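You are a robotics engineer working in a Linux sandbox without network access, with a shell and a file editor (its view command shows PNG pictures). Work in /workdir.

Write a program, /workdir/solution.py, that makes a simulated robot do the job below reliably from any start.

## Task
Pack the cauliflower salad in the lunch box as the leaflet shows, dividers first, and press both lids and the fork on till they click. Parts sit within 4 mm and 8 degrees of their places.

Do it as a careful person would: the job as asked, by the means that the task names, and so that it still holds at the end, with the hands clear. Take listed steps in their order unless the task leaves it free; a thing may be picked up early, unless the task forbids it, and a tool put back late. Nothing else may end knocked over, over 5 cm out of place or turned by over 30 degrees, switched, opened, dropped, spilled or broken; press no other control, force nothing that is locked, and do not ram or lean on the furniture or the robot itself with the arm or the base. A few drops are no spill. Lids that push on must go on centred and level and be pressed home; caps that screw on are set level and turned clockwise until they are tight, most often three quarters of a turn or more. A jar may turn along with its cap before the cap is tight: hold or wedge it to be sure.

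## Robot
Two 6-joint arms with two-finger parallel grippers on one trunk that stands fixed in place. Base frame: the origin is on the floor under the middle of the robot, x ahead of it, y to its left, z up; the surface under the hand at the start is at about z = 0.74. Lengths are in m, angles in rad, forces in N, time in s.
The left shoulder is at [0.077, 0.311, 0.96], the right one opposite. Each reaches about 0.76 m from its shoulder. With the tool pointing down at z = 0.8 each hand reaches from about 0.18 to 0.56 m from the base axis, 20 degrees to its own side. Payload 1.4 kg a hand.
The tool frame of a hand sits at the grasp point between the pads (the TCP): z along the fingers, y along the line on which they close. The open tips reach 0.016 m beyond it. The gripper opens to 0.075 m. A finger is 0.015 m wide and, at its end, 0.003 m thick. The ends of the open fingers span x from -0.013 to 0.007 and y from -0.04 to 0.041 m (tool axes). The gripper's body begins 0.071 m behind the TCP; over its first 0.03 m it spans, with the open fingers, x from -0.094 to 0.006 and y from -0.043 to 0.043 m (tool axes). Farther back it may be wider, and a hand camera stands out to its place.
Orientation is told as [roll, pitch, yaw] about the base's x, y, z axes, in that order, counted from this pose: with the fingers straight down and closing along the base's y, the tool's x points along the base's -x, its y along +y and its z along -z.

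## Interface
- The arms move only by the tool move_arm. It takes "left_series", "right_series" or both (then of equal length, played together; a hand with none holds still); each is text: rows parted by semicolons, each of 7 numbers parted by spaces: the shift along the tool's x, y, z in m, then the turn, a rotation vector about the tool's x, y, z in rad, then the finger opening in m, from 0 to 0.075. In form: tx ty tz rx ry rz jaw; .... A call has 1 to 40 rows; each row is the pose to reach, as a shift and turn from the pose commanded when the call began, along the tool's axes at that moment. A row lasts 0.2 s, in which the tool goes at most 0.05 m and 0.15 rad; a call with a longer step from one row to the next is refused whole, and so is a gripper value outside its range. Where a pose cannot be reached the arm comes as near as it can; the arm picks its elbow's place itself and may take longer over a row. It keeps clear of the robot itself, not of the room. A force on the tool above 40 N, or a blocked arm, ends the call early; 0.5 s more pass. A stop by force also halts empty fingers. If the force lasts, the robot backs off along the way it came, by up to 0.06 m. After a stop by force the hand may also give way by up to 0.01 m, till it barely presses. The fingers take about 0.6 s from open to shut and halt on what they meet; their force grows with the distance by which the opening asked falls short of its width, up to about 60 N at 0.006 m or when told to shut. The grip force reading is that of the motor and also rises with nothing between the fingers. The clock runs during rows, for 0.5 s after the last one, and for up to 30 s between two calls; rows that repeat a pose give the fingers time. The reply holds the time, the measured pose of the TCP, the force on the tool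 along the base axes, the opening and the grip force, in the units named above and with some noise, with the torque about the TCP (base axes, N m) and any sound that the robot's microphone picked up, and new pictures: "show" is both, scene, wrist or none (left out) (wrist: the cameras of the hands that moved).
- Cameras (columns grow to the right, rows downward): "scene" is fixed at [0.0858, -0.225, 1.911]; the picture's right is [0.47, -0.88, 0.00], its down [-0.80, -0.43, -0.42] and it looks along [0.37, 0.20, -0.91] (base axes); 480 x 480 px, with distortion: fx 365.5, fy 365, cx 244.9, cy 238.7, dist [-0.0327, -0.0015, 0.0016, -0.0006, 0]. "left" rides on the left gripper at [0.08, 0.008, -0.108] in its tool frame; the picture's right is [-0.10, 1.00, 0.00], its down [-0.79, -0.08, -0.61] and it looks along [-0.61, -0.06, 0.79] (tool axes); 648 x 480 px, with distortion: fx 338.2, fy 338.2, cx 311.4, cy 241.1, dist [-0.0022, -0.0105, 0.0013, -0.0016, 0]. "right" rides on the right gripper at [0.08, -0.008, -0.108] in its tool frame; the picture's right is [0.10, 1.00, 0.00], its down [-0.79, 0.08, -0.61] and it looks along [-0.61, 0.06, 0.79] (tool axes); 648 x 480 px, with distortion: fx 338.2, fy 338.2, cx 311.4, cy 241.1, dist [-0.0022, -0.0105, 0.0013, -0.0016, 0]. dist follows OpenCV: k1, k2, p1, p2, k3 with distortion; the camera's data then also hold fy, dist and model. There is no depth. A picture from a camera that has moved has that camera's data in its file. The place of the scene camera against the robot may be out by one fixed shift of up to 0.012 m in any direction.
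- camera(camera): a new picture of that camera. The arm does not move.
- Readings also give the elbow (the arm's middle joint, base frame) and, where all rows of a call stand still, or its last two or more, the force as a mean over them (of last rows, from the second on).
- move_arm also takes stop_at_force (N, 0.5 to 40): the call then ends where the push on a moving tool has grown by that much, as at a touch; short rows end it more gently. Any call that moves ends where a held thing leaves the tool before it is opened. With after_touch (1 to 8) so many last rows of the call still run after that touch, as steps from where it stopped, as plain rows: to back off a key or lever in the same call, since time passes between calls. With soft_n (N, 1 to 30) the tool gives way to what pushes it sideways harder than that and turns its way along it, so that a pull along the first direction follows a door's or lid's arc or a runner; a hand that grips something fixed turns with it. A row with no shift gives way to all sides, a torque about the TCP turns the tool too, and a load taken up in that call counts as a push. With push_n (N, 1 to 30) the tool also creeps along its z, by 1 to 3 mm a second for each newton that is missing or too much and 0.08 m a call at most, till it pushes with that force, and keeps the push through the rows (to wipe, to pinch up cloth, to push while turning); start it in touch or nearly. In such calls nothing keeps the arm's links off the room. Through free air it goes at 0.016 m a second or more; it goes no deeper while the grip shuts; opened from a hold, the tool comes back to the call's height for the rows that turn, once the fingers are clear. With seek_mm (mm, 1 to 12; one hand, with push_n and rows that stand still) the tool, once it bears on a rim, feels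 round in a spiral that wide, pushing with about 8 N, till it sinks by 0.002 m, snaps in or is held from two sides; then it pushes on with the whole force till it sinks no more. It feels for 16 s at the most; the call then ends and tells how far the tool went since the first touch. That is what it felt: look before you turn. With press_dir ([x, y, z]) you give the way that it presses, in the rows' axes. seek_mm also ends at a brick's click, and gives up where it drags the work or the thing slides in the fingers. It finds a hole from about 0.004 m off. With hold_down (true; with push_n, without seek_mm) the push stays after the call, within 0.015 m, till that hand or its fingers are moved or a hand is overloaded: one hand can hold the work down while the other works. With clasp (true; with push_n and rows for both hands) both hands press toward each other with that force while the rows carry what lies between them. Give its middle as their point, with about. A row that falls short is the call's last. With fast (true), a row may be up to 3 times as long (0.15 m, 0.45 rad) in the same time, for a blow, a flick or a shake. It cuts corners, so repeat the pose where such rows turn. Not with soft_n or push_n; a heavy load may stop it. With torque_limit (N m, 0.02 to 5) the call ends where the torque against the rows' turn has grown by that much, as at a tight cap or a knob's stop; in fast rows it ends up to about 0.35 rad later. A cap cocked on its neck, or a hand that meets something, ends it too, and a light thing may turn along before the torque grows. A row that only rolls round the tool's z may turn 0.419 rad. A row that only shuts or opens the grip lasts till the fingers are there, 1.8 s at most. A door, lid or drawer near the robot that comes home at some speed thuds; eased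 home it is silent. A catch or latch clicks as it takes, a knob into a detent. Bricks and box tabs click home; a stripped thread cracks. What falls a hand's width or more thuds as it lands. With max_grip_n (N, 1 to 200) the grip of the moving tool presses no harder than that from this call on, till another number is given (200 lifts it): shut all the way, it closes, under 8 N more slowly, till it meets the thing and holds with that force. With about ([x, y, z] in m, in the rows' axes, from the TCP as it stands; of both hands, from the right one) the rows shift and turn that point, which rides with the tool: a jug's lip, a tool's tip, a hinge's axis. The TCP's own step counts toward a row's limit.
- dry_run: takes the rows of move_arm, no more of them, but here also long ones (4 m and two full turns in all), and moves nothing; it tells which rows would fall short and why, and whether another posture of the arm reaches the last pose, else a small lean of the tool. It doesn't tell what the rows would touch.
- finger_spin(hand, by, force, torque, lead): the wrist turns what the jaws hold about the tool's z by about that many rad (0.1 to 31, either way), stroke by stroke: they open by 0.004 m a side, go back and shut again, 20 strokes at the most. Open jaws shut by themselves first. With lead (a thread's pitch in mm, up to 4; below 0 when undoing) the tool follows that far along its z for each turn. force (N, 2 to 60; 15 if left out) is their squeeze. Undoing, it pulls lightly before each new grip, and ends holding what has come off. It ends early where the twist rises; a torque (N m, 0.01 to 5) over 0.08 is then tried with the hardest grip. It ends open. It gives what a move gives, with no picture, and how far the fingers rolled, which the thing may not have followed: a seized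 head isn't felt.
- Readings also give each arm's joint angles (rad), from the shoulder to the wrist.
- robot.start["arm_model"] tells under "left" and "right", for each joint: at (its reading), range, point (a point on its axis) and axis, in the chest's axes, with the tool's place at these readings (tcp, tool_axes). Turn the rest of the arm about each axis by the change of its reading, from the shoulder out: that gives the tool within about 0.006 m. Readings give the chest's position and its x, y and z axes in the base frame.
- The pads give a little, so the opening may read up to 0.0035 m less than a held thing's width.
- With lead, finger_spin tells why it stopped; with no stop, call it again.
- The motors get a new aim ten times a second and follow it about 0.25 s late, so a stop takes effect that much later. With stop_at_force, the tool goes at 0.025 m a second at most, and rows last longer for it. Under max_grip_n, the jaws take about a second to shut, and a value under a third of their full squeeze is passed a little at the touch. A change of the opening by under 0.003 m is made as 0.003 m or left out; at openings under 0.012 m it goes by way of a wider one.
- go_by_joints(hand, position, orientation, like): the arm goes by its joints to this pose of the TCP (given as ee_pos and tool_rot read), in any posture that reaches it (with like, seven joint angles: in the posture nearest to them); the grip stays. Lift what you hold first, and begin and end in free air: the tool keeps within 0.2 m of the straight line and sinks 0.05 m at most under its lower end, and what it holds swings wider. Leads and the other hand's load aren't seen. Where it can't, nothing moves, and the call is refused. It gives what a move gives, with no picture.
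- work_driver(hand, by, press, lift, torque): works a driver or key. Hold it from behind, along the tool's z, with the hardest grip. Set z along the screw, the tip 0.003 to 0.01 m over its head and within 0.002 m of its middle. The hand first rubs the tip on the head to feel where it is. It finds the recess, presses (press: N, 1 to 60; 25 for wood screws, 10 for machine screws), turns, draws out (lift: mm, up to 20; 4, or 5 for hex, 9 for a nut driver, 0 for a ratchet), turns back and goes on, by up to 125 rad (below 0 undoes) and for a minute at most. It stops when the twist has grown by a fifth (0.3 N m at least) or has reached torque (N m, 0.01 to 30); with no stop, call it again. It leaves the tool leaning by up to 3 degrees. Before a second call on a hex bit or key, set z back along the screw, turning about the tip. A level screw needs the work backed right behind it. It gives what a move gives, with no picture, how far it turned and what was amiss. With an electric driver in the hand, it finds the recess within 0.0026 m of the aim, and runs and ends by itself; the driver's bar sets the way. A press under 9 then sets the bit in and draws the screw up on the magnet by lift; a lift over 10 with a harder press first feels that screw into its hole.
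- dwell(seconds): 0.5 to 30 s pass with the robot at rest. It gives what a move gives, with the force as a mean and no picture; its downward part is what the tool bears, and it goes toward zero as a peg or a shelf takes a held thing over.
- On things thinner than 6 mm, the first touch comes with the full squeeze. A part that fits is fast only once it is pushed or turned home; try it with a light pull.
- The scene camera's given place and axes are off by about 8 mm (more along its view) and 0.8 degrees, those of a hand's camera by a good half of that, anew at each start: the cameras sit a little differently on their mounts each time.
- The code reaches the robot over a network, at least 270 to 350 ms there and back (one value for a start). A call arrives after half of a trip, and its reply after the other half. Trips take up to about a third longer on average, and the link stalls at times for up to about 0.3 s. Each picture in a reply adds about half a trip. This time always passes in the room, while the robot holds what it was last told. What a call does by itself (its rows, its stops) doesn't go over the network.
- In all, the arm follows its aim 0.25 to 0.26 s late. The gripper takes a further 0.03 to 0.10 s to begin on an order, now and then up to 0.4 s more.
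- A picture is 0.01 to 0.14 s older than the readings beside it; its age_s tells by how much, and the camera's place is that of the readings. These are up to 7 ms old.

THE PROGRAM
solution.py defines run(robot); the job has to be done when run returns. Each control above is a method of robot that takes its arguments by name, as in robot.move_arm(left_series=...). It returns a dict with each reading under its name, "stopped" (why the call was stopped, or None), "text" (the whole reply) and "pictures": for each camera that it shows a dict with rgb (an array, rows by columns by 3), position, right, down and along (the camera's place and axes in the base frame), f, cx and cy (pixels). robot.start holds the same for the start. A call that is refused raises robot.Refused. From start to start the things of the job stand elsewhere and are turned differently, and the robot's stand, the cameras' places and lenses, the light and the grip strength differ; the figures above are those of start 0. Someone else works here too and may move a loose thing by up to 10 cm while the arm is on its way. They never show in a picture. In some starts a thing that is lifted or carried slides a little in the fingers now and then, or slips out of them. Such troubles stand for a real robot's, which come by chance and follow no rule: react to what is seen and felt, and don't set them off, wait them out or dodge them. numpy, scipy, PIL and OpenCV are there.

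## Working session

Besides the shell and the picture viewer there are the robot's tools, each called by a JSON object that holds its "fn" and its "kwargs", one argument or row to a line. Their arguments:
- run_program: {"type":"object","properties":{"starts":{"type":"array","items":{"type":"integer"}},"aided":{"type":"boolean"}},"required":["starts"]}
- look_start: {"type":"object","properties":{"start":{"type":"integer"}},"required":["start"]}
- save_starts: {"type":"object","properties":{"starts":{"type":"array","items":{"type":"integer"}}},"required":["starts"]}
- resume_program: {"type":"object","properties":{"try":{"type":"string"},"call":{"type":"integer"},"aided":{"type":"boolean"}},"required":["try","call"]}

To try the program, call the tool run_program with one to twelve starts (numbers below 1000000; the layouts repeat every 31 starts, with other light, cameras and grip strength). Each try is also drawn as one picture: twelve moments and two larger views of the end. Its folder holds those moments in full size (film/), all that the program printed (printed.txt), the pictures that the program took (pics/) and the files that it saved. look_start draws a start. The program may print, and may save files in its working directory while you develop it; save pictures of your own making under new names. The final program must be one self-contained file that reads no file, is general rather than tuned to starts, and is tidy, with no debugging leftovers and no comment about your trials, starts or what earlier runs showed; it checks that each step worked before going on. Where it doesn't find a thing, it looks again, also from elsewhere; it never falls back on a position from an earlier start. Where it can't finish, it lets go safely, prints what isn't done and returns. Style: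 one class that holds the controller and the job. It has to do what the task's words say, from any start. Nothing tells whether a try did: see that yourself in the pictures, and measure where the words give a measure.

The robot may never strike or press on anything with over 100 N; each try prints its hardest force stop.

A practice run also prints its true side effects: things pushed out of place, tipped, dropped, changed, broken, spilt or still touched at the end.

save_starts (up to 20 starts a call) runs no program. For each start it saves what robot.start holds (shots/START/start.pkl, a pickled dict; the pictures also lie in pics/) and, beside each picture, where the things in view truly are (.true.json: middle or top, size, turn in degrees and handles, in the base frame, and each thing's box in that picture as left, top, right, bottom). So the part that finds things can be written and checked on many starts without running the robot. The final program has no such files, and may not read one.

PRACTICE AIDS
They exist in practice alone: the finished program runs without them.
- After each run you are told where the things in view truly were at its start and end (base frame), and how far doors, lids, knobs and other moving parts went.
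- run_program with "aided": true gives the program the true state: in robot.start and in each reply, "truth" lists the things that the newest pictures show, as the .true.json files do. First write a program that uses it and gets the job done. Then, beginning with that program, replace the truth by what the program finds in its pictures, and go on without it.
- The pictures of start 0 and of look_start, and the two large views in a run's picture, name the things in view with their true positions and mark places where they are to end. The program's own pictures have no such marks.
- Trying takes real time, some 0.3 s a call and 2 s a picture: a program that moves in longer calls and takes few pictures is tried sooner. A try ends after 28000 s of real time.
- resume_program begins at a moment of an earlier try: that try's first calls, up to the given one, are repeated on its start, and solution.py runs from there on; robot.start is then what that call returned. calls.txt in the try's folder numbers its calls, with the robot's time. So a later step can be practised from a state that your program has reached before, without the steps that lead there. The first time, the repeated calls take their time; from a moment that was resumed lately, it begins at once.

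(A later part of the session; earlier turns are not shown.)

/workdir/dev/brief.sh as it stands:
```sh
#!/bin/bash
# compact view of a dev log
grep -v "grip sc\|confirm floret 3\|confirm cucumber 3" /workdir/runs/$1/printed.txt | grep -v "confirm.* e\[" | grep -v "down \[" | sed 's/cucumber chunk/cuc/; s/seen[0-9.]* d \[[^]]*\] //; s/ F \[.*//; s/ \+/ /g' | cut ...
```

{"fn": "run_program", "kwargs": {
  "starts": [171,162,217,219,222,226],
  "aided": true
}}

```text
start 171: the program ran to its end; ended at 2440 s after 1013 calls; force stops 1, the hardest at 42 N; side effects: none; picture: runs/055_start171/film.png
truly, at the start (base frame, m): lunch box middle [0.583, -0.034, 0.765], turned -87.0 degrees; divider middle [0.477, -0.309, 0.767], turned -78.0 degrees; divider middle [0.52, -0.299, 0.767], turned -78.0 degrees; raw floret middle [0.494, 0.479, 0.757], turned -144.0 degrees; raw floret middle [0.708, 0.233, 0.765], turned -11.0 degrees; raw floret middle [0.724, 0.383, 0.765], turned 4.0 degrees; raw floret middle [0.437, 0.087, 0.757], turned 60.0 degrees; raw floret middle [0.648, 0.307, 0.765], turned 98.0 degrees; raw floret middle [0.552, 0.294, 0.765], turned 163.0 degrees; cucumber chunk middle [0.57, 0.134, 0.752], turned -22.0 degrees; cucumber chunk middle [0.515, 0.409, 0.756], turned 178.0 degrees; cucumber chunk middle [0.653, 0.129, 0.752], turned -10.0 degrees; sweet corn cup middle [0.486, 0.183, 0.759], turned -87.0 degrees; dressing pot middle [0.446, 0.262, 0.758], turned 18.0 degrees; dressing pot lid middle [0.44, 0.386, 0.746], turned 124.0 degrees; lunch box lid middle [0.673, -0.415, 0.754], turned -89.0 degrees
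truly, at the end (base frame, m): lunch box middle [0.579, -0.032, 0.765], turned -87.0 degrees; divider middle [0.582, -0.078, 0.766], turned 3.0 degrees; divider middle [0.579, -0.021, 0.766], turned 3.0 degrees; raw floret middle [0.575, 0.007, 0.761], turned 53.0 degrees; raw floret middle [0.628, 0.01, 0.761], turned -24.0 degrees; raw floret middle [0.574, 0.056, 0.761], turned 65.0 degrees; raw floret middle [0.625, 0.06, 0.761], turned 4.0 degrees; raw floret middle [0.525, 0.005, 0.761], turned 55.0 degrees; raw floret middle [0.525, 0.056, 0.761], turned -119.0 degrees; cucumber chunk middle [0.628, -0.047, 0.756], turned -16.0 degrees; cucumber chunk middle [0.527, -0.051, 0.756], turned 14.0 degrees; cucumber chunk middle [0.58, -0.048, 0.756], turned -37.0 degrees; sweet corn cup middle [0.544, -0.115, 0.763], turned 73.0 degrees; dressing pot middle [0.623, -0.11, 0.762], turned -24.0 degrees; dressing pot lid middle [0.623, -0.11, 0.778], turned 56.0 degrees; lunch box lid middle [0.579, -0.032, 0.797], turned -87.0 degrees
8   confirm floret 3 sc0.89 seen1.00 d [0.1, -0.3, 0.1] est[-2.4, -0.5, 0.0] t0 TRUE[-1.9, -0.1, 0.3] t0
868 DONE floret
868 INSPECT 3
875   confirm cucumber 3 sc0.91 seen0.69 d [-0.2, -0.1, -0.0] est[-3.3, -0.7, 0.3] t0 TRUE[-2.9, -0.4, -0.0] t0
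875   confirm cucumber 3 sc0.90 seen0.65 d [-0.2, 0.6, -0.0] est[-1.9, 0.2, 0.6] t0 TRUE[-1.9, 1.0, -0.0] t0
875   confirm cucumber 3 sc0.83 seen0.83 d [-0.1, 0.2, -0.0] est[-0.7, 0.7, 0.4] t1 TRUE[-0.9, 1.2, -0.0] t0
875 DONE cucumber chunk
875 PICK lunch box lid [ 0.676 -0.415] right cost3.6 direct
877   confirm lunch bo 1 sc0.94 seen0.70 d [0.6, -2.3, -0.1] e[3.2, -2.5, -0.9] t0/0
889   down [-1.2, 0.1, 0.3] [0.9, -0.5, 0.4] att [2.0, 45.0, -0.0] F [2.0, -0.0, 2.0]
893   grip sc0.57 seen0.61 w 59.6 d [1.5, -0.8, 0.5] [0.7, 0.0, -0.5] e[3.2, 1.0, -0.3] t1/2
914   down [0.6, 0.4, 1.7] [-0.2, -0.7, 0.2] att [2.0, 45.0, 1.0] F [2.0, 1.0, 2.0]
914   let go est[0.8, 0.3, 2.9] t0 F [2.0, 1.0, 2.0]
916 PRESS lunch box lid
919   covered
919   confirm lunch bo 1 sc0.85 seen0.71 d [1.3, 0.7, 0.5] est[1.3, 0.7, 0.5] t0 TRUE[0.0, 0.0, 2.5] t0
925   down [-0.3, 0.1, 1.9] [0.3, -0.5, 0.3] att [3.0, 40.0, 0.0] F [1.0, 1.0, 3.0]
   ! 931 move_arm ['heard: snap']
933   pressed 19 True
933 DONE lunch box lid
933 PICK fork [ 0.449 -0.074] left cost5.0 [0.43 0.1 ]
936   confirm fork 1 sc0.91 seen0.96 d [-1.7, -1.5, 0.3] 
946   down [0.3, 0.4, -0.9] [-0.5, -0.1, 0.1] att [-92.0, 15.0, 0.0] F [2.0, -1.0, 2.0]
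950   grip sc0.65 seen0.42 w 13.2 d [-0.1, 0.1, -0.7] [-0.0, -0.6, -0.1] 
954   down [-0.2, 0.2, 0.3] [-0.3, 0.6, 0.1] att [-90.0, 15.0, 0.0] F [-0.0, 0.0, 2.0]
957   confirm fork 1 sc0.89 seen0.95 d [3.0, 1.3, -0.1] 
957 PICK fork [0.431 0.101] left cost1.8 direct
960   confirm fork 1 sc0.95 seen0.84 d [0.1, 0.2, -0.2] 
969   down [-0.2, 0.4, 1.1] [-0.4, 0.5, -0.3] att [86.0, -22.0, -0.0] F [-1.0, -0.0, 3.0]
973   grip sc0.91 seen0.51 w 13.2 d [0.0, 0.1, 0.3] [-0.0, -0.0, 0.0] 
984   down [0.3, 0.1, -0.7] [-0.1, -0.0, 0.0] att [90.0, -23.0, -9.0] F [2.0, -0.0, 2.0]
984   let go est[-0.6, 0.1, 1.3] t7 F [2.0, -0.0, 2.0]
986 INSPECT 1
993   confirm fork 3 sc0.76 seen0.90 d [0.6, 0.0, 1.4] est[0.7, 0.1, 1.4] t0
993 PRESS fork
996   confirm fork 1 sc0.78 seen0.43 d [-0.7, 0.4, -0.5] est[0.0, 0.5, 0.9] t0
1005   down [2.9, 0.9, 2.3] [0.2, -0.4, 0.0] att [33.0, 43.0, -0.0] F [1.0, 0.0, 3.0]
   ! 1010 move_arm ['heard: snap']
1012   pressed 16 True
1012 DONE fork
The lunch box is packed and shut, with the fork on it.
1013 END 1948 95

start 162: the program ran to its end; ended at 2534 s after 1073 calls; force stops 0; side effects: none; picture: runs/055_start162/film.png
truly, at the start (base frame, m): lunch box middle [0.553, 0.072, 0.765], turned -90.0 degrees; divider middle [0.412, -0.215, 0.767], turned -103.0 degrees; divider middle [0.455, -0.224, 0.767], turned -103.0 degrees; raw floret middle [0.522, 0.484, 0.765], turned -90.0 degrees; raw floret middle [0.704, 0.39, 0.765], turned 101.0 degrees; raw floret middle [0.673, 0.483, 0.765], turned 4.0 degrees; raw floret middle [0.442, 0.569, 0.757], turned 85.0 degrees; raw floret middle [0.591, 0.583, 0.757], turned -68.0 degrees; raw floret middle [0.48, 0.232, 0.757], turned -24.0 degrees; cucumber chunk middle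 [0.497, 0.418, 0.76], turned -10.0 degrees; cucumber chunk middle [0.462, 0.502, 0.752], turned 157.0 degrees; cucumber chunk middle [0.593, 0.255, 0.752], turned -61.0 degrees; sweet corn cup middle [0.402, 0.234, 0.759], turned 11.0 degrees; dressing pot middle [0.423, 0.397, 0.758], turned 93.0 degrees; dressing pot lid middle [0.362, 0.516, 0.746], turned -149.0 degrees; lunch box lid middle [0.642, -0.276, 0.754], turned -89.0 degrees
truly, at the end (base frame, m): lunch box middle [0.551, 0.071, 0.765], turned -90.0 degrees; divider middle [0.551, 0.026, 0.766], turned 180.0 degrees; divider middle [0.552, 0.083, 0.766], turned 180.0 degrees; raw floret middle [0.604, 0.112, 0.761], turned -82.0 degrees; raw floret middle [0.551, 0.11, 0.761], turned -34.0 degrees; raw floret middle [0.502, 0.162, 0.761], turned 158.0 degrees; raw floret middle [0.498, 0.112, 0.761], turned 54.0 degrees; raw floret middle [0.551, 0.16, 0.761], turned -175.0 degrees; raw floret middle [0.602, 0.16, 0.761], turned 109.0 degrees; cucumber chunk middle [0.501, 0.054, 0.756], turned 172.0 degrees; cucumber chunk middle [0.551, 0.055, 0.756], turned 111.0 degrees; cucumber chunk middle [0.6, 0.055, 0.756], turned -79.0 degrees; sweet corn cup middle [0.512, -0.009, 0.763], turned 40.0 degrees; dressing pot middle [0.591, -0.01, 0.762], turned 69.0 degrees; dressing pot lid middle [0.591, -0.01, 0.778], turned -118.0 degrees; lunch box lid middle [0.551, 0.071, 0.797], turned -90.0 degrees
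.0] est[1.0, -0.6, 0.3] t0 TRUE[1.1, 0.0, -0.0] t0
935 DONE cucumber chunk
935 PICK lunch box lid [ 0.646 -0.276] right cost3.6 direct
938   confirm lunch bo 1 sc0.86 seen0.72 d [-0.1, -2.2, -0.2] e[3.8, -1.8, -0.7] t0/0
946   down [-0.4, 0.2, -2.3] [-0.7, 0.6, -0.4] att [2.0, 45.0, -0.0] F [-2.0, -1.0, 3.0]
   ! 948 move_arm ['stopped in row 12 (right hand): the held thing left the tool; the commanded pose is now the measured one']
950   PICK FAILED w 0.0
950 STUDY lunch box lid [ 0.65  -0.278]
956   studied [0.95] e[4.7, -2.7, -1.1] t0/0
956 PICK lunch box lid [ 0.643 -0.278] right cost4.6 direct
958   confirm lunch bo 1 sc0.95 seen0.70 d [0.3, 0.7, 2.1] e[4.9, -2.0, 1.0] t0/0
966   down [-0.1, 0.4, 0.5] [0.6, 0.4, 0.4] att [2.0, 45.0, -0.0] F [0.0, -0.0, 3.0]
970   grip sc0.61 seen0.62 w 59.8 d [2.0, -0.3, 1.9] [0.4, -0.1, -0.5] e[4.4, -1.5, -0.9] t1/2
989   down [1.6, 0.7, 1.5] [0.2, 0.1, 0.1] att [-1.0, 44.0, 0.0] F [0.0, 1.0, 2.0]
989   let go est[1.6, 0.8, 2.5] t0 F [0.0, 1.0, 2.0]
991 PRESS lunch box lid
995   covered
995   confirm lunch bo 1 sc0.93 seen0.72 d [0.2, 2.4, -0.0] est[0.2, 2.3, -0.0] t0 TRUE[0.0, 0.0, 2.5] t0
1001   down [-0.1, -0.2, 2.4] [0.9, -0.2, 0.2] att [-0.0, 32.0, 0.0] F [-4.0, 2.0, 3.0]
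   ! 1006 move_arm ['heard: snap']
1008   pressed 16 True
1008 DONE lunch box lid
1008 PICK fork [0.4   0.086] left cost0.6 direct
1010   confirm fork 1 sc0.90 seen0.83 d [-0.9, 0.9, 0.1] 
1019   down [2.2, -2.7, 5.2] [-0.9, -0.4, 0.2] att [-124.0, -22.0, -0.0] F [4.0, -6.0, -2.0]
1021   PICK FAILED w 39.6
1021 STUDY fork [0.399 0.086]
1027   studied [0.85, 0.57, 0.72, 0.74, 0.66, 0.61, 0.62, 0.52, 0.57, 0.47, 0.57, 0.53] 
1027 PICK fork [0.401 0.084] left cost2.0 direct
1029   confirm fork 1 sc0.92 seen0.96 d [-1.1, 1.3, 0.7] 
1036   down [1.5, -0.4, -0.1] [0.3, 0.2, 0.1] att [56.0, 7.0, -0.0] F [-2.0, 0.0, 2.0]
1041   grip sc0.70 seen0.43 w 13.3 d [-0.3, 0.4, 0.8] [-0.0, -0.0, -0.2] 
1050   down [1.0, 0.1, 0.7] [-0.1, -0.2, -0.1] att [-92.0, 7.0, 12.0] F [9.0, -4.0, 0.0]
1050   let go est[-0.4, 0.1, 3.2] t12 F [9.0, -4.0, 0.0]
1052 INSPECT 1
1058   confirm fork 3 sc0.74 seen0.80 d [0.5, 0.1, 1.1] est[0.4, 0.1, 1.1] t0
1058 PRESS fork
1061   confirm fork 1 sc0.80 seen0.72 d [-0.1, 0.3, 0.0] est[0.3, 0.4, 1.1] t0
1067   down [0.1, -0.5, 3.0] [-0.3, -0.2, -0.1] att [-14.0, 32.0, 0.0] F [0.0, -1.0, 4.0]
   ! 1070 move_arm ['heard: snap']
1072   pressed 10 True
1072 DONE fork
The lunch box is packed and shut, with the fork on it.
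1073 END 2044 97

start 217: the program ran to its end; ended at 2053 s after 850 calls; force stops 0; side effects: none; picture: runs/055_start217/film.png
truly, at the start (base frame, m): lunch box middle [0.498, -0.164, 0.765], turned -95.0 degrees; divider middle [0.393, -0.415, 0.767], turned -89.0 degrees; divider middle [0.437, -0.414, 0.767], turned -89.0 degrees; raw floret middle [0.479, 0.011, 0.757], turned 40.0 degrees; raw floret middle [0.44, 0.287, 0.765], turned -91.0 degrees; raw floret middle [0.376, 0.167, 0.757], turned -109.0 degrees; raw floret middle [0.499, 0.384, 0.757], turned 34.0 degrees; raw floret middle [0.548, 0.207, 0.765], turned 98.0 degrees; raw floret middle [0.38, 0.013, 0.757], turned -163.0 degrees; cucumber chunk middle [0.639, 0.375, 0.752], turned -89.0 degrees; cucumber chunk middle [0.668, 0.284, 0.759], turned -31.0 degrees; cucumber chunk middle [0.624, 0.131, 0.76], turned -28.0 degrees; sweet corn cup middle [0.362, 0.094, 0.759], turned 11.0 degrees; dressing pot middle [0.349, 0.385, 0.758], turned -80.0 degrees; dressing pot lid middle [0.367, 0.252, 0.746], turned -86.0 degrees; lunch box lid middle [0.584, -0.487, 0.754], turned -90.0 degrees
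truly, at the end (base frame, m): lunch box middle [0.5, -0.163, 0.765], turned -95.0 degrees; divider middle [0.496, -0.209, 0.766], turned -5.0 degrees; divider middle [0.501, -0.152, 0.766], turned -4.0 degrees; raw floret middle [0.556, -0.078, 0.761], turned 48.0 degrees; raw floret middle [0.507, -0.075, 0.761], turned -94.0 degrees; raw floret middle [0.456, -0.072, 0.761], turned -53.0 degrees; raw floret middle [0.502, -0.124, 0.761], turned 15.0 degrees; raw floret middle [0.453, -0.12, 0.761], turned 3.0 degrees; raw floret middle [0.555, -0.127, 0.761], turned -93.0 degrees; cucumber chunk middle [0.498, -0.179, 0.756], turned -2.0 degrees; cucumber chunk middle [0.449, -0.176, 0.756], turned 52.0 degrees; cucumber chunk middle [0.548, -0.184, 0.756], turned 119.0 degrees; sweet corn cup middle [0.454, -0.24, 0.763], turned -84.0 degrees; dressing pot middle [0.532, -0.247, 0.762], turned -174.0 degrees; dressing pot lid middle [0.532, -0.247, 0.778], turned 74.0 degrees; lunch box lid middle [0.5, -0.163, 0.797], turned -95.0 degrees
confirm floret 3 sc0.99 seen0.87 d [-0.1, -0.1, 0.1] est[0.2, 0.3, 0.3] t0 TRUE[0.8, 1.2, 0.3] t0
756   confirm floret 3 sc0.98 seen0.92 d [-0.1, 0.0, 0.0] est[-1.4, -0.5, -0.0] t0 TRUE[-1.2, 0.2, 0.3] t0
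756   confirm floret 3 sc0.96 seen0.87 d [-0.1, -0.1, -0.1] est[0.9, 0.0, -0.3] t0 TRUE[0.6, -0.3, 0.3] t0
756   confirm floret 3 sc0.96 seen0.91 d [-0.1, -0.0, -0.0] est[0.6, -2.4, -0.1] t0 TRUE[0.7, -2.1, 0.3] t0
756   confirm floret 3 sc0.97 seen0.96 d [-0.1, -0.1, -0.0] est[0.2, -1.5, -0.0] t0 TRUE[0.7, -0.9, 0.3] t0
756 DONE floret
756 INSPECT 3
762   confirm cucumber 3 sc0.82 seen0.97 d [0.3, 0.0, -0.1] est[0.4, 0.7, -0.1] t2 TRUE[0.3, 1.2, -0.0] t0
762   confirm cucumber 3 sc0.82 seen0.78 d [0.3, 0.2, -0.3] est[-0.3, 0.1, -0.4] t1 TRUE[-0.4, 0.3, -0.0] t0
762   confirm cucumber 3 sc0.87 seen0.90 d [0.2, 0.2, -0.1] est[2.2, 0.5, 0.0] t1 TRUE[2.2, 0.1, -0.0] t0
762 DONE cucumber chunk
762 PICK lunch box lid [ 0.585 -0.491] right cost0.5 direct
764   confirm lunch bo 1 sc0.95 seen0.74 d [-1.9, -0.2, -0.3] e[-1.1, -3.6, -1.5] t0/0
771   down [-0.5, 0.2, 0.4] [0.4, -0.1, 0.3] att [0.0, 30.0, -0.0] F [1.0, -0.0, 3.0]
775   grip sc0.80 seen0.55 w 59.8 d [-0.2, -0.1, 0.5] [0.2, 0.3, -0.2] e[0.5, -1.0, -1.1] t1/2
783   down [-0.6, 0.1, 0.7] [-0.3, 0.0, 0.1] att [-5.0, 30.0, 0.0] F [0.0, 0.0, 3.0]
783   let go est[-0.6, -0.0, 1.7] t0 F [0.0, 0.0, 3.0]
785 PRESS lunch box lid
788   covered
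788   confirm lunch bo 1 sc0.99 seen0.72 d [0.1, 0.2, 0.5] est[0.1, 0.3, 0.5] t0 TRUE[0.0, 0.0, 2.5] t0
796   down [-0.0, 0.0, 2.4] [-0.0, 0.2, -0.5] att [-5.0, 11.0, 0.0] F [-1.0, 0.0, 5.0]
   ! 803 move_arm ['heard: snap']
805   pressed 22 True
805 DONE lunch box lid
805 PICK fork [ 0.369 -0.184] right cost0.8 direct
807   confirm fork 1 sc1.00 seen0.55 d [-1.2, 0.4, -0.5] 
818   down [-0.1, -0.1, -0.7] [0.0, -0.0, -0.3] att [84.0, 0.0, 0.0] F [0.0, 0.0, 3.0]
822   grip sc0.96 seen0.40 w 13.4 d [0.4, 0.2, 0.8] [-0.0, 0.2, 0.0] 
829   down [0.1, -0.9, 0.2] [0.3, 0.0, -0.0] att [85.0, 0.0, -8.0] F [0.0, 1.0, 3.0]
829   let go est[-0.8, -0.8, 1.8] t7 F [0.0, 1.0, 3.0]
831 INSPECT 1
837   confirm fork 3 sc0.77 seen0.79 d [0.9, 0.4, -0.4] est[0.6, 0.5, -0.5] t2
837 PRESS fork
840   confirm fork 1 sc0.71 seen0.80 d [0.0, -0.4, 0.1] est[0.6, 0.0, -0.4] t2
845   down [-0.1, 0.3, 4.3] [-1.3, -0.5, 0.4] att [12.0, 11.0, -0.0] F [3.0, 1.0, 7.0]
   ! 847 move_arm ['heard: snap']
849   pressed 7 True
849 DONE fork
The lunch box is packed and shut, with the fork on it.
850 END 1697 82

start 219: the program ran to its end; ended at 1775 s after 727 calls; force stops 0; side effects: none; picture: runs/055_start219/film.png
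truly, at the start (base frame, m): lunch box middle [0.503, 0.022, 0.765], turned -90.0 degrees; divider middle [0.366, -0.209, 0.767], turned -99.0 degrees; divider middle [0.41, -0.216, 0.767], turned -99.0 degrees; raw floret middle [0.598, 0.518, 0.757], turned -85.0 degrees; raw floret middle [0.665, 0.514, 0.757], turned -67.0 degrees; raw floret middle [0.366, 0.405, 0.757], turned 89.0 degrees; raw floret middle [0.414, 0.418, 0.756], turned -88.0 degrees; raw floret middle [0.527, 0.529, 0.757], turned 65.0 degrees; raw floret middle [0.348, 0.321, 0.757], turned -36.0 degrees; cucumber chunk middle [0.51, 0.376, 0.76], turned -107.0 degrees; cucumber chunk middle [0.623, 0.422, 0.76], turned 90.0 degrees; cucumber chunk middle [0.66, 0.312, 0.76], turned -109.0 degrees; sweet corn cup middle [0.384, 0.246, 0.759], turned -85.0 degrees; dressing pot middle [0.365, 0.131, 0.758], turned -88.0 degrees; dressing pot lid middle [0.386, 0.52, 0.746], turned -176.0 degrees; lunch box lid middle [0.574, -0.437, 0.754], turned -103.0 degrees
truly, at the end (base frame, m): lunch box middle [0.502, 0.022, 0.765], turned -90.0 degrees; divider middle [0.502, -0.024, 0.766], turned -180.0 degrees; divider middle [0.502, 0.033, 0.766], turned -180.0 degrees; raw floret middle [0.452, 0.061, 0.761], turned 156.0 degrees; raw floret middle [0.501, 0.062, 0.761], turned -152.0 degrees; raw floret middle [0.45, 0.11, 0.761], turned -1.0 degrees; raw floret middle [0.552, 0.061, 0.761], turned -86.0 degrees; raw floret middle [0.502, 0.11, 0.761], turned -55.0 degrees; raw floret middle [0.551, 0.111, 0.761], turned -126.0 degrees; cucumber chunk middle [0.453, 0.004, 0.756], turned 74.0 degrees; cucumber chunk middle [0.503, 0.004, 0.756], turned 1.0 degrees; cucumber chunk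 middle [0.554, 0.004, 0.756], turned 41.0 degrees; sweet corn cup middle [0.463, -0.059, 0.763], turned -174.0 degrees; dressing pot middle [0.543, -0.059, 0.762], turned -88.0 degrees; dressing pot lid middle [0.543, -0.059, 0.778], turned 92.0 degrees; lunch box lid middle [0.502, 0.022, 0.797], turned -90.0 degrees
oret 3 sc0.99 seen1.00 d [-0.1, 0.0, 0.1] est[-1.2, 0.2, 0.1] t0 TRUE[-0.9, 0.8, 0.3] t0
629   confirm floret 3 sc0.91 seen0.89 d [-0.2, -0.2, 0.1] est[-0.5, -1.6, 0.3] t0 TRUE[-0.8, -1.1, 0.3] t0
629   confirm floret 3 sc0.94 seen1.00 d [-0.2, -0.0, 0.1] est[0.2, -1.3, 0.1] t0 TRUE[0.2, -0.3, 0.3] t0
629   confirm floret 3 sc0.91 seen0.94 d [-0.1, 0.1, 0.1] est[0.3, 0.2, 0.3] t0 TRUE[1.1, -0.1, 0.3] t0
629   confirm floret 3 sc0.94 seen0.99 d [-0.0, 0.0, 0.1] est[-1.1, -1.0, 0.1] t0 TRUE[-0.9, -0.4, 0.3] t0
629 DONE floret
629 INSPECT 3
635   confirm cucumber 3 sc0.89 seen0.85 d [-0.1, -0.1, 0.0] est[-0.0, -1.4, 0.2] t0 TRUE[0.0, -0.7, -0.0] t0
635   confirm cucumber 3 sc0.79 seen0.87 d [0.1, -0.2, 0.0] est[0.6, -0.5, 0.3] t1 TRUE[1.0, -0.8, -0.0] t0
635   confirm cucumber 3 sc0.86 seen0.83 d [0.1, -0.2, 0.1] est[2.0, -0.5, 0.5] t1 TRUE[2.0, -0.9, -0.0] t0
635 DONE cucumber chunk
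635 PICK lunch box lid [ 0.573 -0.437] right cost0.5 direct
638   confirm lunch bo 1 sc0.95 seen0.75 d [1.1, -1.9, -0.2] e[0.1, -1.7, -1.1] t0/0
644   down [0.9, -0.1, 0.9] [-0.6, 0.1, 0.0] att [-14.0, 30.0, -0.0] F [1.0, -1.0, 2.0]
648   grip sc0.77 seen0.53 w 59.8 d [1.7, 0.5, -0.8] [-0.3, -0.0, 0.3] e[1.0, 1.7, -1.9] t0/1
655   down [-1.2, -1.1, 0.5] [0.3, 0.3, 0.0] att [0.0, 30.0, -0.0] F [1.0, 1.0, 1.0]
655   let go est[-1.3, -1.0, 1.5] t0 F [1.0, 1.0, 1.0]
657 PRESS lunch box lid
661   covered
661   confirm lunch bo 1 sc0.93 seen0.74 d [0.4, -0.8, 0.7] est[0.4, -0.7, 0.7] t0 TRUE[0.0, 0.0, 2.5] t0
670   down [1.7, -1.4, 2.3] [-0.4, -0.8, 0.3] att [0.0, 26.0, -0.0] F [-8.0, 6.0, 1.0]
   ! 677 move_arm ['heard: snap']
679   pressed 22 True
679 DONE lunch box lid
679 PICK fork [0.352 0.012] left cost1.2 direct
681   confirm fork 1 sc0.92 seen0.96 d [-0.5, -0.2, 0.0] 
687   down [0.3, -0.4, 0.9] [-0.2, -0.3, -0.2] att [-78.0, 0.0, 0.0] F [0.0, -0.0, 3.0]
691   grip sc0.77 seen0.43 w 13.3 d [-0.6, 0.3, 0.1] [0.0, -0.3, -0.1] 
701   down [0.3, -1.1, -1.0] [-0.1, -0.1, -0.0] att [-90.0, -0.0, 12.0] F [2.0, -2.0, 3.0]
701   let go est[-1.1, -1.1, 1.5] t12 F [2.0, -2.0, 3.0]
703 INSPECT 1
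709   confirm fork 3 sc0.72 seen0.79 d [0.5, 0.5, 0.7] est[0.4, 0.6, 0.7] t1
709 PRESS fork
712   confirm fork 1 sc0.77 seen0.71 d [0.0, -0.2, -0.0] est[0.4, 0.4, 0.7] t1
720   down [2.4, -1.2, 3.6] [-0.1, -0.7, 0.6] att [-30.0, 26.0, -0.0] F [-9.0, 5.0, 1.0]
   ! 724 move_arm ['heard: snap']
726   pressed 13 True
726 DONE fork
The lunch box is packed and shut, with the fork on it.
727 END 1494 76

start 222: the program ran to its end; ended at 1898 s after 775 calls; force stops 0; side effects: none; picture: runs/055_start222/film.png
truly, at the start (base frame, m): lunch box middle [0.445, -0.113, 0.765], turned -89.0 degrees; divider middle [0.304, -0.335, 0.767], turned -80.0 degrees; divider middle [0.347, -0.328, 0.767], turned -80.0 degrees; raw floret middle [0.434, 0.432, 0.757], turned -111.0 degrees; raw floret middle [0.485, 0.097, 0.757], turned -22.0 degrees; raw floret middle [0.567, 0.428, 0.757], turned -31.0 degrees; raw floret middle [0.585, 0.348, 0.765], turned 93.0 degrees; raw floret middle [0.498, 0.257, 0.765], turned 98.0 degrees; raw floret middle [0.605, 0.267, 0.765], turned -140.0 degrees; cucumber chunk middle [0.401, 0.219, 0.76], turned -81.0 degrees; cucumber chunk middle [0.32, 0.434, 0.752], turned -177.0 degrees; cucumber chunk middle [0.4, 0.064, 0.752], turned 63.0 degrees; sweet corn cup middle [0.309, 0.003, 0.759], turned -121.0 degrees; dressing pot middle [0.318, 0.221, 0.758], turned -123.0 degrees; dressing pot lid middle [0.323, 0.321, 0.746], turned -53.0 degrees; lunch box lid middle [0.51, -0.488, 0.754], turned 80.0 degrees
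truly, at the end (base frame, m): lunch box middle [0.434, -0.144, 0.765], turned -89.0 degrees; divider middle [0.435, -0.19, 0.766], turned -179.0 degrees; divider middle [0.434, -0.133, 0.766], turned -179.0 degrees; raw floret middle [0.43, -0.056, 0.761], turned 54.0 degrees; raw floret middle [0.482, -0.053, 0.761], turned 9.0 degrees; raw floret middle [0.432, -0.103, 0.761], turned -77.0 degrees; raw floret middle [0.382, -0.105, 0.761], turned 16.0 degrees; raw floret middle [0.483, -0.102, 0.761], turned -50.0 degrees; cucumber chunk middle [0.382, -0.162, 0.756], turned -96.0 degrees; cucumber chunk middle [0.433, -0.161, 0.756], turned 33.0 degrees; sweet corn cup middle [0.396, -0.226, 0.763], turned -31.0 degrees; dressing pot middle [0.474, -0.224, 0.762], turned 72.0 degrees; dressing pot lid middle [0.474, -0.224, 0.778], turned -173.0 degrees; lunch box lid middle [0.434, -0.144, 0.797], turned 91.0 degrees; picnic fork middle [0.434, -0.149, 0.812], turned -89.0 degrees; divider rack middle [0.328, -0.332, 0.748], turned -81.0 degrees
 sc0.96 seen0.92 d [0.0, -0.1, 0.0] est[-0.3, 0.4, 0.0] t0 TRUE[-1.4, 0.1, 0.3] t0
691   confirm floret 3 sc0.98 seen0.89 d [-0.1, -0.0, 0.1] est[-1.4, 1.0, 0.1] t0 TRUE[-1.7, 1.4, 0.3] t0
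691   confirm floret 3 sc0.93 seen0.91 d [0.1, 0.0, -0.1] est[0.4, 0.5, -0.1] t0 TRUE[-0.7, -0.9, 0.3] t0
691   confirm floret 3 sc0.98 seen1.00 d [-0.0, 0.1, 0.0] est[-0.5, 0.4, -0.0] t0 TRUE[-0.7, 0.8, 0.3] t0
691   confirm floret 3 sc1.00 seen0.98 d [0.0, 0.0, -0.1] est[-2.1, -1.5, -0.1] t0 TRUE[-3.4, -2.2, 0.3] t0
691 DONE floret
691 INSPECT 3
697   confirm cucumber 3 sc0.84 seen0.95 d [0.2, 0.1, -0.0] est[-0.3, -0.1, 0.1] t1 TRUE[-0.3, -0.8, -0.0] t0
697   confirm cucumber 3 sc0.88 seen0.89 d [0.1, 0.2, 0.0] est[-1.2, -0.3, 0.4] t1 TRUE[-1.3, -1.0, -0.0] t0
697   confirm cucumber 3 sc0.83 seen0.75 d [0.3, 0.1, -0.0] est[-0.6, -1.1, -0.2] t1 TRUE[-0.3, -1.6, -0.0] t0
697 DONE cucumber chunk
697 PICK lunch box lid [ 0.51  -0.488] right cost0.0 direct
699   confirm lunch bo 1 sc0.99 seen0.74 d [-1.4, -1.1, -0.2] e[-1.1, -1.4, -2.2] t0/0
708   down [-2.0, 0.5, -0.7] [0.5, -0.1, -0.3] att [-10.0, 7.0, -0.0] F [2.0, -0.0, 2.0]
712   grip sc0.97 seen0.50 w 59.7 d [-0.3, -0.7, -0.1] [0.4, 0.1, -0.2] e[0.7, -0.8, -1.2] t1/2
721   down [-0.4, 0.4, 0.5] [-0.3, 0.1, -0.0] att [1.0, 8.0, 0.0] F [-2.0, -1.0, 2.0]
721   let go est[-0.5, 0.3, 1.4] t0 F [-2.0, -1.0, 2.0]
723 PRESS lunch box lid
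726   covered
726   confirm lunch bo 1 sc0.98 seen0.71 d [0.0, 0.3, 0.2] est[0.1, 0.3, 0.2] t0 TRUE[0.0, 0.0, 2.5] t0
731   down [0.3, 0.3, 2.0] [-0.3, 0.8, -0.1] att [1.0, 6.0, -0.0] F [0.0, 0.0, 4.0]
   ! 736 move_arm ['heard: snap']
738   pressed 16 True
738 DONE lunch box lid
738 PICK fork [ 0.309 -0.16 ] right cost0.8 direct
740   confirm fork 1 sc1.00 seen0.43 d [-0.8, 0.9, -0.0] 
746   down [-0.4, -0.4, -0.3] [-0.3, 0.2, -0.3] att [81.0, 15.0, -0.0] F [0.0, -0.0, 3.0]
750   grip sc1.00 seen0.37 w 13.3 d [0.1, 0.2, 1.0] [0.0, 0.1, -0.0] 
755   down [-0.2, -0.7, 0.2] [-0.4, 0.5, 0.1] att [91.0, 15.0, 0.0] F [-1.0, -0.0, 2.0]
755   let go est[-0.3, -0.8, 1.5] t0 F [-1.0, -0.0, 2.0]
757 INSPECT 1
763   confirm fork 3 sc0.84 seen0.78 d [0.9, 0.4, -0.4] est[0.6, 0.4, -0.5] t3
763 PRESS fork
766   confirm fork 1 sc0.87 seen0.79 d [0.0, -0.1, -0.0] est[0.6, 0.3, -0.5] t3
771   down [-0.0, -0.1, 4.0] [-0.1, -0.2, -0.2] att [1.0, 6.0, 0.0] F [1.0, 0.0, 6.0]
   ! 772 move_arm ['heard: snap']
774   pressed 4 True
774 DONE fork
The lunch box is packed and shut, with the fork on it.
775 END 1582 95

start 226: the program ran to its end; ended at 3492 s after 1547 calls; force stops 0; side effects: none; picture: runs/055_start226/film.png
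truly, at the start (base frame, m): lunch box middle [0.444, -0.075, 0.765], turned -92.0 degrees; divider middle [0.322, -0.309, 0.767], turned -87.0 degrees; divider middle [0.366, -0.307, 0.767], turned -87.0 degrees; raw floret middle [0.282, 0.125, 0.757], turned 12.0 degrees; raw floret middle [0.495, 0.426, 0.757], turned -126.0 degrees; raw floret middle [0.601, 0.427, 0.757], turned 18.0 degrees; raw floret middle [0.453, 0.175, 0.765], turned 165.0 degrees; raw floret middle [0.3, 0.354, 0.757], turned 115.0 degrees; raw floret middle [0.573, 0.268, 0.765], turned -30.0 degrees; cucumber chunk middle [0.539, 0.179, 0.76], turned -47.0 degrees; cucumber chunk middle [0.607, 0.177, 0.76], turned -102.0 degrees; cucumber chunk middle [0.491, 0.097, 0.752], turned 21.0 degrees; sweet corn cup middle [0.294, -0.032, 0.759], turned -121.0 degrees; dressing pot middle [0.353, 0.096, 0.758], turned -63.0 degrees; dressing pot lid middle [0.31, 0.217, 0.746], turned 87.0 degrees; lunch box lid middle [0.498, -0.461, 0.754], turned -89.0 degrees
truly, at the end (base frame, m): lunch box middle [0.417, -0.078, 0.765], turned -96.0 degrees; divider middle [0.412, -0.124, 0.766], turned 174.0 degrees; divider middle [0.418, -0.068, 0.766], turned 174.0 degrees; raw floret middle [0.476, 0.006, 0.761], turned -157.0 degrees; raw floret middle [0.426, 0.009, 0.761], turned 140.0 degrees; raw floret middle [0.42, -0.04, 0.761], turned 14.0 degrees; raw floret middle [0.47, -0.045, 0.761], turned 12.0 degrees; raw floret middle [0.369, -0.032, 0.761], turned 155.0 degrees; raw floret middle [0.373, 0.014, 0.761], turned 144.0 degrees; cucumber chunk middle [0.365, -0.092, 0.756], turned -113.0 degrees; cucumber chunk middle [0.416, -0.097, 0.756], turned -153.0 degrees; cucumber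 chunk middle [0.464, -0.102, 0.756], turned -75.0 degrees; sweet corn cup middle [0.37, -0.155, 0.763], turned -36.0 degrees; dressing pot middle [0.447, -0.163, 0.762], turned 81.0 degrees; dressing pot lid middle [0.447, -0.163, 0.778], turned -129.0 degrees; lunch box lid middle [0.417, -0.078, 0.797], turned -95.0 degrees
0.3, 1.9, 0.3] t0
1432   confirm floret 3 sc0.95 seen0.95 d [-0.1, 0.1, -0.0] est[-1.1, -1.0, -0.3] t0 TRUE[-1.5, -1.2, 0.3] t0
1432 DONE floret
1432 INSPECT 3
1438   confirm cucumber 3 sc0.83 seen0.92 d [0.2, 0.0, -0.4] est[1.3, -1.9, -0.6] t1 TRUE[1.1, -2.8, -0.0] t0
1438   confirm cucumber 3 sc0.82 seen0.70 d [0.2, -0.1, -0.3] est[-1.5, -1.9, -0.7] t1 TRUE[-1.7, -1.7, -0.0] t0
1438   confirm cucumber 3 sc0.87 seen0.85 d [-0.0, 0.1, -0.3] est[1.0, -1.7, -0.3] t0 TRUE[0.9, -3.2, -0.0] t0
1438 DONE cucumber chunk
1438 PICK lunch box lid [ 0.499 -0.463] right cost0.0 direct
1440   confirm lunch bo 1 sc0.99 seen0.74 d [-0.2, -0.6, -0.2] e[0.8, -2.7, -0.8] t0/0
1447   down [-0.6, 0.3, -0.3] [0.8, 0.1, 0.2] att [1.0, 7.0, -0.0] F [-3.0, 1.0, 2.0]
1451   grip sc0.98 seen0.51 w 60.4 d [-0.0, -2.1, 0.3] [0.7, 0.1, -0.1] e[1.4, -2.9, -1.3] t1/1
1456   down [-0.1, 0.4, 1.2] [-0.2, 0.0, -0.0] att [-5.0, 8.0, 1.0] F [1.0, -0.0, 3.0]
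1456   let go est[-0.2, 0.3, 2.2] t0 F [1.0, -0.0, 3.0]
1458 PRESS lunch box lid
1461   covered
1461   confirm lunch bo 1 sc0.97 seen0.71 d [0.5, -0.1, 1.1] est[0.6, 0.0, 1.1] t0 TRUE[0.0, 0.0, 2.5] t0
1466   down [0.9, 0.4, 0.6] [0.3, 0.7, -0.8] att [-5.0, 9.0, 0.0] F [-0.0, 0.0, 3.0]
   ! 1472 move_arm ['heard: snap']
1474   pressed 19 True
1474 DONE lunch box lid
1474 NO PLAN fork [ 0.27 -0.25  0.74] 0.0
1474 STUDY fork [ 0.27 -0.25]
1480   studied [0.93] 
1480 NO PLAN fork [ 0.271 -0.249  0.74 ] 0.0
1480 STUDY fork [ 0.271 -0.249]
1487   studied [0.92] 
1487 NO PLAN fork [ 0.272 -0.249  0.74 ] 0.1
1487 STUDY fork [ 0.272 -0.249]
1495   studied [0.92] 
1495 NO PLAN fork [ 0.272 -0.249  0.74 ] 0.0
1495 STUDY fork [ 0.272 -0.249]
1503   studied [0.92] 
1503 NO PLAN fork [ 0.271 -0.249  0.74 ] 0.1
1503 STUDY fork [ 0.271 -0.249]
1510   studied [0.88, 0.61, 0.8, 0.69, 0.63, 0.69, 0.69, 0.55, 0.57, 0.55, 0.51, 0.49] 
1510 NO PLAN fork [ 0.27  -0.249  0.742] 0.0
1510 STUDY fork [ 0.27  -0.249]
1517   studied [0.94] 
1517 NO PLAN fork [ 0.272 -0.25   0.74 ] 0.1
1517 STUDY fork [ 0.272 -0.25 ]
1524   studied [0.86, 0.61, 0.79, 0.66, 0.63, 0.68, 0.69, 0.54, 0.53, 0.54, 0.52, 0.52] 
1524 NO PLAN fork [ 0.27  -0.249  0.742] 0.0
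1524 STUDY fork [ 0.27  -0.249]
1531   studied [0.94] 
1531 NO PLAN fork [ 0.272 -0.249  0.74 ] 0.1
1531 STUDY fork [ 0.272 -0.249]
1539   studied [0.91] 
1539 NO PLAN fork [ 0.271 -0.249  0.741] 0.1
1539 STUDY fork [ 0.271 -0.249]
1546   studied [0.94] 
Stopped: a fork is not in its place
Not done: fork
1547 END 3274 121
```

```bash
cd /workdir/dev; ./brief.sh 055_start226 | cut -c1-100 | head -230
```

```text
54 SURVEY
73 missing [] unsure ['floret']
73 PICK divider [ 0.366 -0.31 ] right cost0.0 direct
100 SLOT from 56.8 to 0.6 el-0.46
100 let go est[-1.5, -0.9, 0.5] t0
103 confirm divider 1 sc0.94 est[0.1, -3.3, -0.1] t0 TRUE[0.7, -4.2, 0.0] t0
103 INSPECT 1
109 confirm divider 3 sc0.98 est[0.9, -3.3, -0.5] t0 TRUE[0.7, -4.2, 0.0] t0
109 PICK divider [ 0.443 -0.069] left cost0.0 direct
112 confirm divider 1 sc1.00 est[0.0, -3.2, -0.6] t0 TRUE[0.7, -4.2, 0.0] t0
136 SLOT from 59.9 to -1.5 el-0.50
136 let go est[-1.7, 2.2, -1.3] t0
139 confirm divider 1 sc0.97 est[-1.7, -0.0, -0.2] t0 TRUE[-0.6, 0.7, 0.0] t0
139 PICK divider [ 0.322 -0.312] right cost0.0 direct
166 SLOT from 59.0 to 40.7 el-0.29
171 SLOT from 62.7 to 46.6 el-0.25
178 SLOT from 60.8 to 46.3 el-0.25
179 PUT FAILED
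180 STRAIGHTEN
194 straightened e[-0.5, -1.1, 0.2] t0/0 [0.832, 0.876]
202 SLOT from 57.4 to 44.9 el-0.26
207 SLOT from 62.8 to 45.6 el-0.25
213 SLOT from 61.5 to 45.3 el-0.25
214 PUT FAILED
215 STRAIGHTEN
229 straightened e[-0.2, -1.0, 1.2] t0/0 [0.832, 0.877]
239 SLOT from 58.8 to 45.6 el-0.25
244 SLOT from 59.9 to 45.6 el-0.25
251 SLOT from 60.6 to 45.6 el-0.25
252 PUT FAILED
253 STRAIGHTEN
268 straightened e[0.3, -0.1, 0.4] t0/1 [0.831, 0.875]
277 SLOT from 55.7 to 40.9 el-0.26
282 SLOT from 60.3 to 45.2 el-0.23
287 SLOT from 61.4 to 45.7 el-0.24
288 PUT FAILED
289 STRAIGHTEN
304 straightened e[0.3, -0.9, 0.4] t0/0 [0.829, 0.873]
311 SLOT from 56.4 to 41.4 el-0.25
316 SLOT from 60.9 to 44.8 el-0.22
321 SLOT from 61.7 to 45.4 el-0.22
322 PUT FAILED
323 STRAIGHTEN
341 straightened e[-0.1, -0.4, 0.1] t0/1 [0.832, 0.877]
348 SLOT from 57.3 to 44.6 el-0.22
355 SLOT from 60.8 to 45.6 el-0.20
361 SLOT from 61.3 to 45.4 el-0.21
362 PUT FAILED
363 STRAIGHTEN
379 straightened e[-0.4, -0.4, -0.2] t0/1 [0.833, 0.878]
387 SLOT from 56.5 to 45.2 el-0.22
392 SLOT from 60.6 to 44.5 el-0.21
402 SLOT from 61.6 to 44.8 el-0.20
403 PUT FAILED
414 STUDY divider [ 0.298 -0.16 ]
420 studied [1.0] e[1.2, -2.4, -0.0] t0/0
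420 PICK divider [ 0.299 -0.162] right cost0.3 direct
443 SLOT from 58.1 to -0.3 el0.24
443 let go est[-1.7, -1.0, -0.3] t0
446 confirm divider 1 sc0.95 est[-0.8, -3.8, -0.1] t0 TRUE[0.5, -3.4, 0.0] t0
446 INSPECT 1
452 confirm divider 3 sc0.99 est[0.8, -3.8, -0.1] t0 TRUE[0.6, -3.4, 0.0] t0
452 PICK divider [ 0.428 -0.126] right cost0.3 direct
454 confirm divider 1 sc0.97 est[0.1, -4.0, -0.2] t0 TRUE[0.4, -3.4, 0.0] t0
474 SLOT from 57.2 to 40.6 el0.05
479 SLOT from 62.8 to 39.6 el0.06
488 SLOT from 61.9 to 40.8 el0.06
489 PUT FAILED
490 STRAIGHTEN
506 straightened e[0.4, -2.4, 0.0] t0/0 [0.832, 0.876]
513 SLOT from 57.6 to 40.6 el0.04
518 SLOT from 61.4 to 40.1 el0.05
523 SLOT from 61.7 to 40.3 el0.05
524 PUT FAILED
525 STRAIGHTEN
541 straightened e[1.0, -1.4, 0.0] t0/0 [0.832, 0.876]
548 SLOT from 57.9 to 40.2 el0.05
557 SLOT from 60.6 to 40.3 el0.07
568 SLOT from 61.4 to 40.9 el0.06
569 PUT FAILED
570 STRAIGHTEN
584 straightened e[1.2, -1.5, -0.1] t0/0 [0.831, 0.876]
592 SLOT from 57.9 to 40.2 el0.08
597 SLOT from 61.0 to 40.0 el0.08
602 SLOT from 59.8 to 40.7 el0.08
603 PUT FAILED
604 STRAIGHTEN
618 straightened e[0.5, -1.3, -0.3] t0/0 [0.832, 0.876]
628 SLOT from 56.3 to 40.2 el0.09
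633 SLOT from 60.4 to 40.2 el0.09
642 SLOT from 60.5 to 40.2 el0.09
643 PUT FAILED
644 STRAIGHTEN
658 straightened e[0.6, -1.3, 0.4] t0/0 [0.832, 0.877]
668 SLOT from 57.9 to 0.8 el0.16
668 let go est[-1.5, -0.7, 0.8] t0
671 confirm divider 1 sc0.97 est[-0.7, -3.7, -0.1] t0 TRUE[0.8, -3.4, 0.0] t0
671 INSPECT 1
677 confirm divider 3 sc0.99 est[1.1, -3.6, -0.0] t0 TRUE[0.8, -3.4, 0.0] t0
677 PICK divider [ 0.418 -0.123] right cost0.6 direct
679 confirm divider 1 sc0.97 est[0.4, -3.7, -0.1] t0 TRUE[0.9, -3.4, 0.0] t0
696 SLOT from 58.9 to 41.1 el0.27
704 SLOT from 61.5 to 40.8 el0.27
709 SLOT from 61.1 to 41.1 el0.28
710 PUT FAILED
711 STRAIGHTEN
729 straightened e[0.2, -1.7, 0.4] t0/0 [0.832, 0.876]
738 SLOT from 57.4 to 40.8 el0.28
745 SLOT from 58.8 to 45.4 el0.28
758 SLOT from 59.2 to 1.0 el0.33
758 let go est[-2.9, 0.6, 0.7] t0
761 confirm divider 1 sc0.98 est[-0.7, 4.1, -0.1] t0 TRUE[0.3, 4.6, 0.0] t0
761 INSPECT 1
767 confirm divider 3 sc0.98 est[0.6, 4.2, -0.1] t0 TRUE[0.3, 4.6, 0.0] t0
767 PICK divider [ 0.415 -0.119] right cost2.4 direct
769 confirm divider 1 sc0.98 est[0.9, 4.2, -0.2] t0 TRUE[0.3, 4.6, 0.0] t0
792 SLOT from 56.9 to 42.3 el-0.12
797 SLOT from 60.8 to 42.0 el-0.11
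806 SLOT from 62.0 to 41.9 el-0.11
807 PUT FAILED
808 STRAIGHTEN
824 straightened e[-1.4, -2.6, 0.5] t0/1 [0.832, 0.877]
833 SLOT from 58.3 to 41.2 el-0.12
839 SLOT from 64.1 to 40.7 el-0.12
846 SLOT from 62.2 to 40.6 el-0.12
847 PUT FAILED
848 STRAIGHTEN
862 straightened e[-0.8, -3.1, 0.7] t0/0 [0.831, 0.876]
869 SLOT from 58.0 to 40.4 el-0.11
876 SLOT from 61.7 to 40.3 el-0.09
885 SLOT from 62.8 to 1.6 el-0.06
885 let go est[-0.8, 1.0, 1.6] t0
888 confirm divider 1 sc1.00 est[0.5, 3.2, 0.0] t0 TRUE[1.0, 2.7, 0.0] t0
888 INSPECT 1
894 confirm divider 3 sc0.98 est[0.8, 3.1, -0.3] t0 TRUE[1.0, 2.7, 0.0] t0
894 PICK divider [ 0.413 -0.125] left cost4.5 direct
897 confirm divider 1 sc1.00 est[0.2, 3.0, -0.4] t0 TRUE[1.0, 2.7, 0.0] t0
918 SLOT from 56.3 to -0.2 el-0.26
918 let go est[-0.9, 0.8, -0.4] t0
921 confirm divider 1 sc1.00 est[-0.8, 0.3, -0.1] t0 TRUE[-0.8, 0.5, 0.0] t0
921 DONE divider
921 STUDY floret [0.3 0.353]
927 studied [0.9] e[1.4, -0.9, -0.9] t0/0
927 PICK floret [0.283 0.123] left cost2.4 direct
957 let go est[-0.0, -0.4, 1.8] t0
960 confirm floret 1 sc0.91 est[-0.9, 0.7, 0.0] t0 TRUE[-0.6, 0.2, 0.3] t0
960 PICK floret [0.453 0.173] left cost2.5 direct
994 let go est[-0.2, -0.3, 0.7] t0
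997 confirm floret 1 sc0.82 est[-4.5, 0.0, -0.0] t0 TRUE[-4.6, -0.4, 0.3] t0
997 INSPECT 1
1004 PICK floret [ 0.466 -0.048] right cost2.5 direct
1006 confirm floret 1 sc0.93 est[-5.1, -0.1, -0.1] t0 TRUE[-4.5, -0.6, 0.3] t0
1017 PICK FAILED w 49.2
1017 STUDY floret [ 0.465 -0.048]
1023 studied [0.71, 0.28, 0.2, 0.25, 0.23, 0.22, 0.29, 0.37, 0.55] est[-1.1, -1.2, -0.3] t0 TRUE[-1.
1023 PICK floret [0.574 0.266] left cost2.5 direct
1058 let go est[-0.0, -0.3, 1.9] t0
1061 confirm floret 1 sc0.86 est[-0.7, -1.7, 0.1] t0 TRUE[-1.5, -1.8, 0.3] t0
1061 PICK floret [0.301 0.353] left cost2.4 direct
1088 let go est[0.0, 0.0, 6.9] t0
1091 confirm floret 1 sc0.96 est[-0.4, 1.4, 0.0] t0 TRUE[-1.3, 1.9, 0.3] t0
1091 PICK floret [0.494 0.424] left cost0.3 direct
1111 let go est[0.1, -0.1, 2.3] t0
1114 confirm floret 1 sc0.94 est[0.1, -1.5, 0.1] t0 TRUE[0.3, -1.8, 0.3] t0
1114 PICK floret [0.601 0.426] left cost2.2 [0.28 0.06]
1142 PICK floret [0.277 0.06 ] left cost0.2 direct
1167 let go est[0.2, 0.2, 3.1] t0
1170 confirm floret 1 sc0.94 est[0.1, -0.8, 0.0] t0 TRUE[-0.8, -1.1, 0.3] t0
1170 INSPECT 6
1177 DONE floret
1177 PICK cuc [0.492 0.094] left cost1.2 direct
1211 let go est[-2.7, -0.7, 5.8] t11
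1214 confirm cucumber 1 sc0.79 est[-2.2, -2.1, 0.4] t0 TRUE[-2.9, -2.1, -0.0] t0
1214 INSPECT 1
1221 PICK cuc [0.54 0.177] left cost1.9 direct
1247 let go est[2.4, -1.4, 9.8] t11
1250 confirm cucumber 1 sc0.85 est[1.0, -1.6, 0.4] t0 TRUE[0.7, -2.8, -0.0] t0
1250 PICK cuc [0.609 0.175] left cost6.7 [0.42 0.18]
1276 PICK cuc [0.418 0.179] left cost0.9 direct
1302 let go est[0.4, -0.3, 2.0] t0
1305 confirm cucumber 1 sc0.83 est[0.9, -1.9, 0.3] t0 TRUE[1.0, -2.8, -0.0] t0
1305 INSPECT 3
1312 DONE cuc
1312 PICK corn cup [ 0.295 -0.035] right cost0.4 direct
1330 let go est[-0.1, 0.0, 0.5] t0
1333 confirm corn cup 1 sc0.64 est[0.1, 0.3, 0.0] t0 TRUE[-0.1, -0.2, -0.3] t0
1333 DONE corn cup
1333 PICK dressing pot [0.353 0.093] right cost0.0 direct
1353 let go est[-2.3, -0.6, -0.9] t1
1356 confirm dressing 1 sc0.84 est[-0.3, 0.0, -0.1] t0 TRUE[-0.2, 0.6, -0.3] t0
1356 DONE dressing pot
1356 PICK dressing pot lid [0.311 0.214] left cost2.2 [0.3 0. ]
1378 PICK dressing pot lid [0.297 0.001] right cost0.4 direct
1409 let go est[-1.1, 0.7, -1.1] t1
1411 PRESS dressing pot lid
1414 confirm dressing 1 sc0.93 est[0.3, -0.0, -0.6] t0 TRUE[-0.3, -0.5, 1.0] t0
 ! 1424 move_arm ['heard: snap']
1426 pressed 19 True
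1426 DONE dressing pot lid
1426 INSPECT 6
1432 DONE floret
1432 INSPECT 3
1438 DONE cuc
1438 PICK lunch box lid [ 0.499 -0.463] right cost0.0 direct
1456 let go est[-0.2, 0.3, 2.2] t0
1458 PRESS lunch box lid
1461 covered
1461 confirm lunch bo 1 sc0.97 est[0.6, 0.0, 1.1] t0 TRUE[0.0, 0.0, 2.5] t0
 ! 1472 move_arm ['heard: snap']
1474 pressed 19 True
1474 DONE lunch box lid
1474 NO PLAN fork [ 0.27 -0.25 0.74] 0.0
1474 STUDY fork [ 0.27 -0.25]
1480 studied [0.93] 
1480 NO PLAN fork [ 0.271 -0.249 0.74 ] 0.0
1480 STUDY fork [ 0.271 -0.249]
1487 studied [0.92] 
1487 NO PLAN fork [ 0.272 -0.249 0.74 ] 0.1
1487 STUDY fork [ 0.272 -0.249]
1495 studied [0.92] 
1495 NO PLAN fork [ 0.272 -0.249 0.74 ] 0.0
1495 STUDY fork [ 0.272 -0.249]
1503 studied [0.92] 
1503 NO PLAN fork [ 0.271 -0.249 0.74 ] 0.1
1503 STUDY fork [ 0.271 -0.249]
1510 studied [0.88, 0.61, 0.8, 0.69, 0.63, 0.69, 0.69, 0.55, 0.57, 0.55, 0.51, 0.49] 
1510 NO PLAN fork [ 0.27 -0.249 0.742] 0.0
1510 STUDY fork [ 0.27 -0.249]
1517 studied [0.94] 
1517 NO PLAN fork [ 0.272 -0.25 0.74 ] 0.1
```

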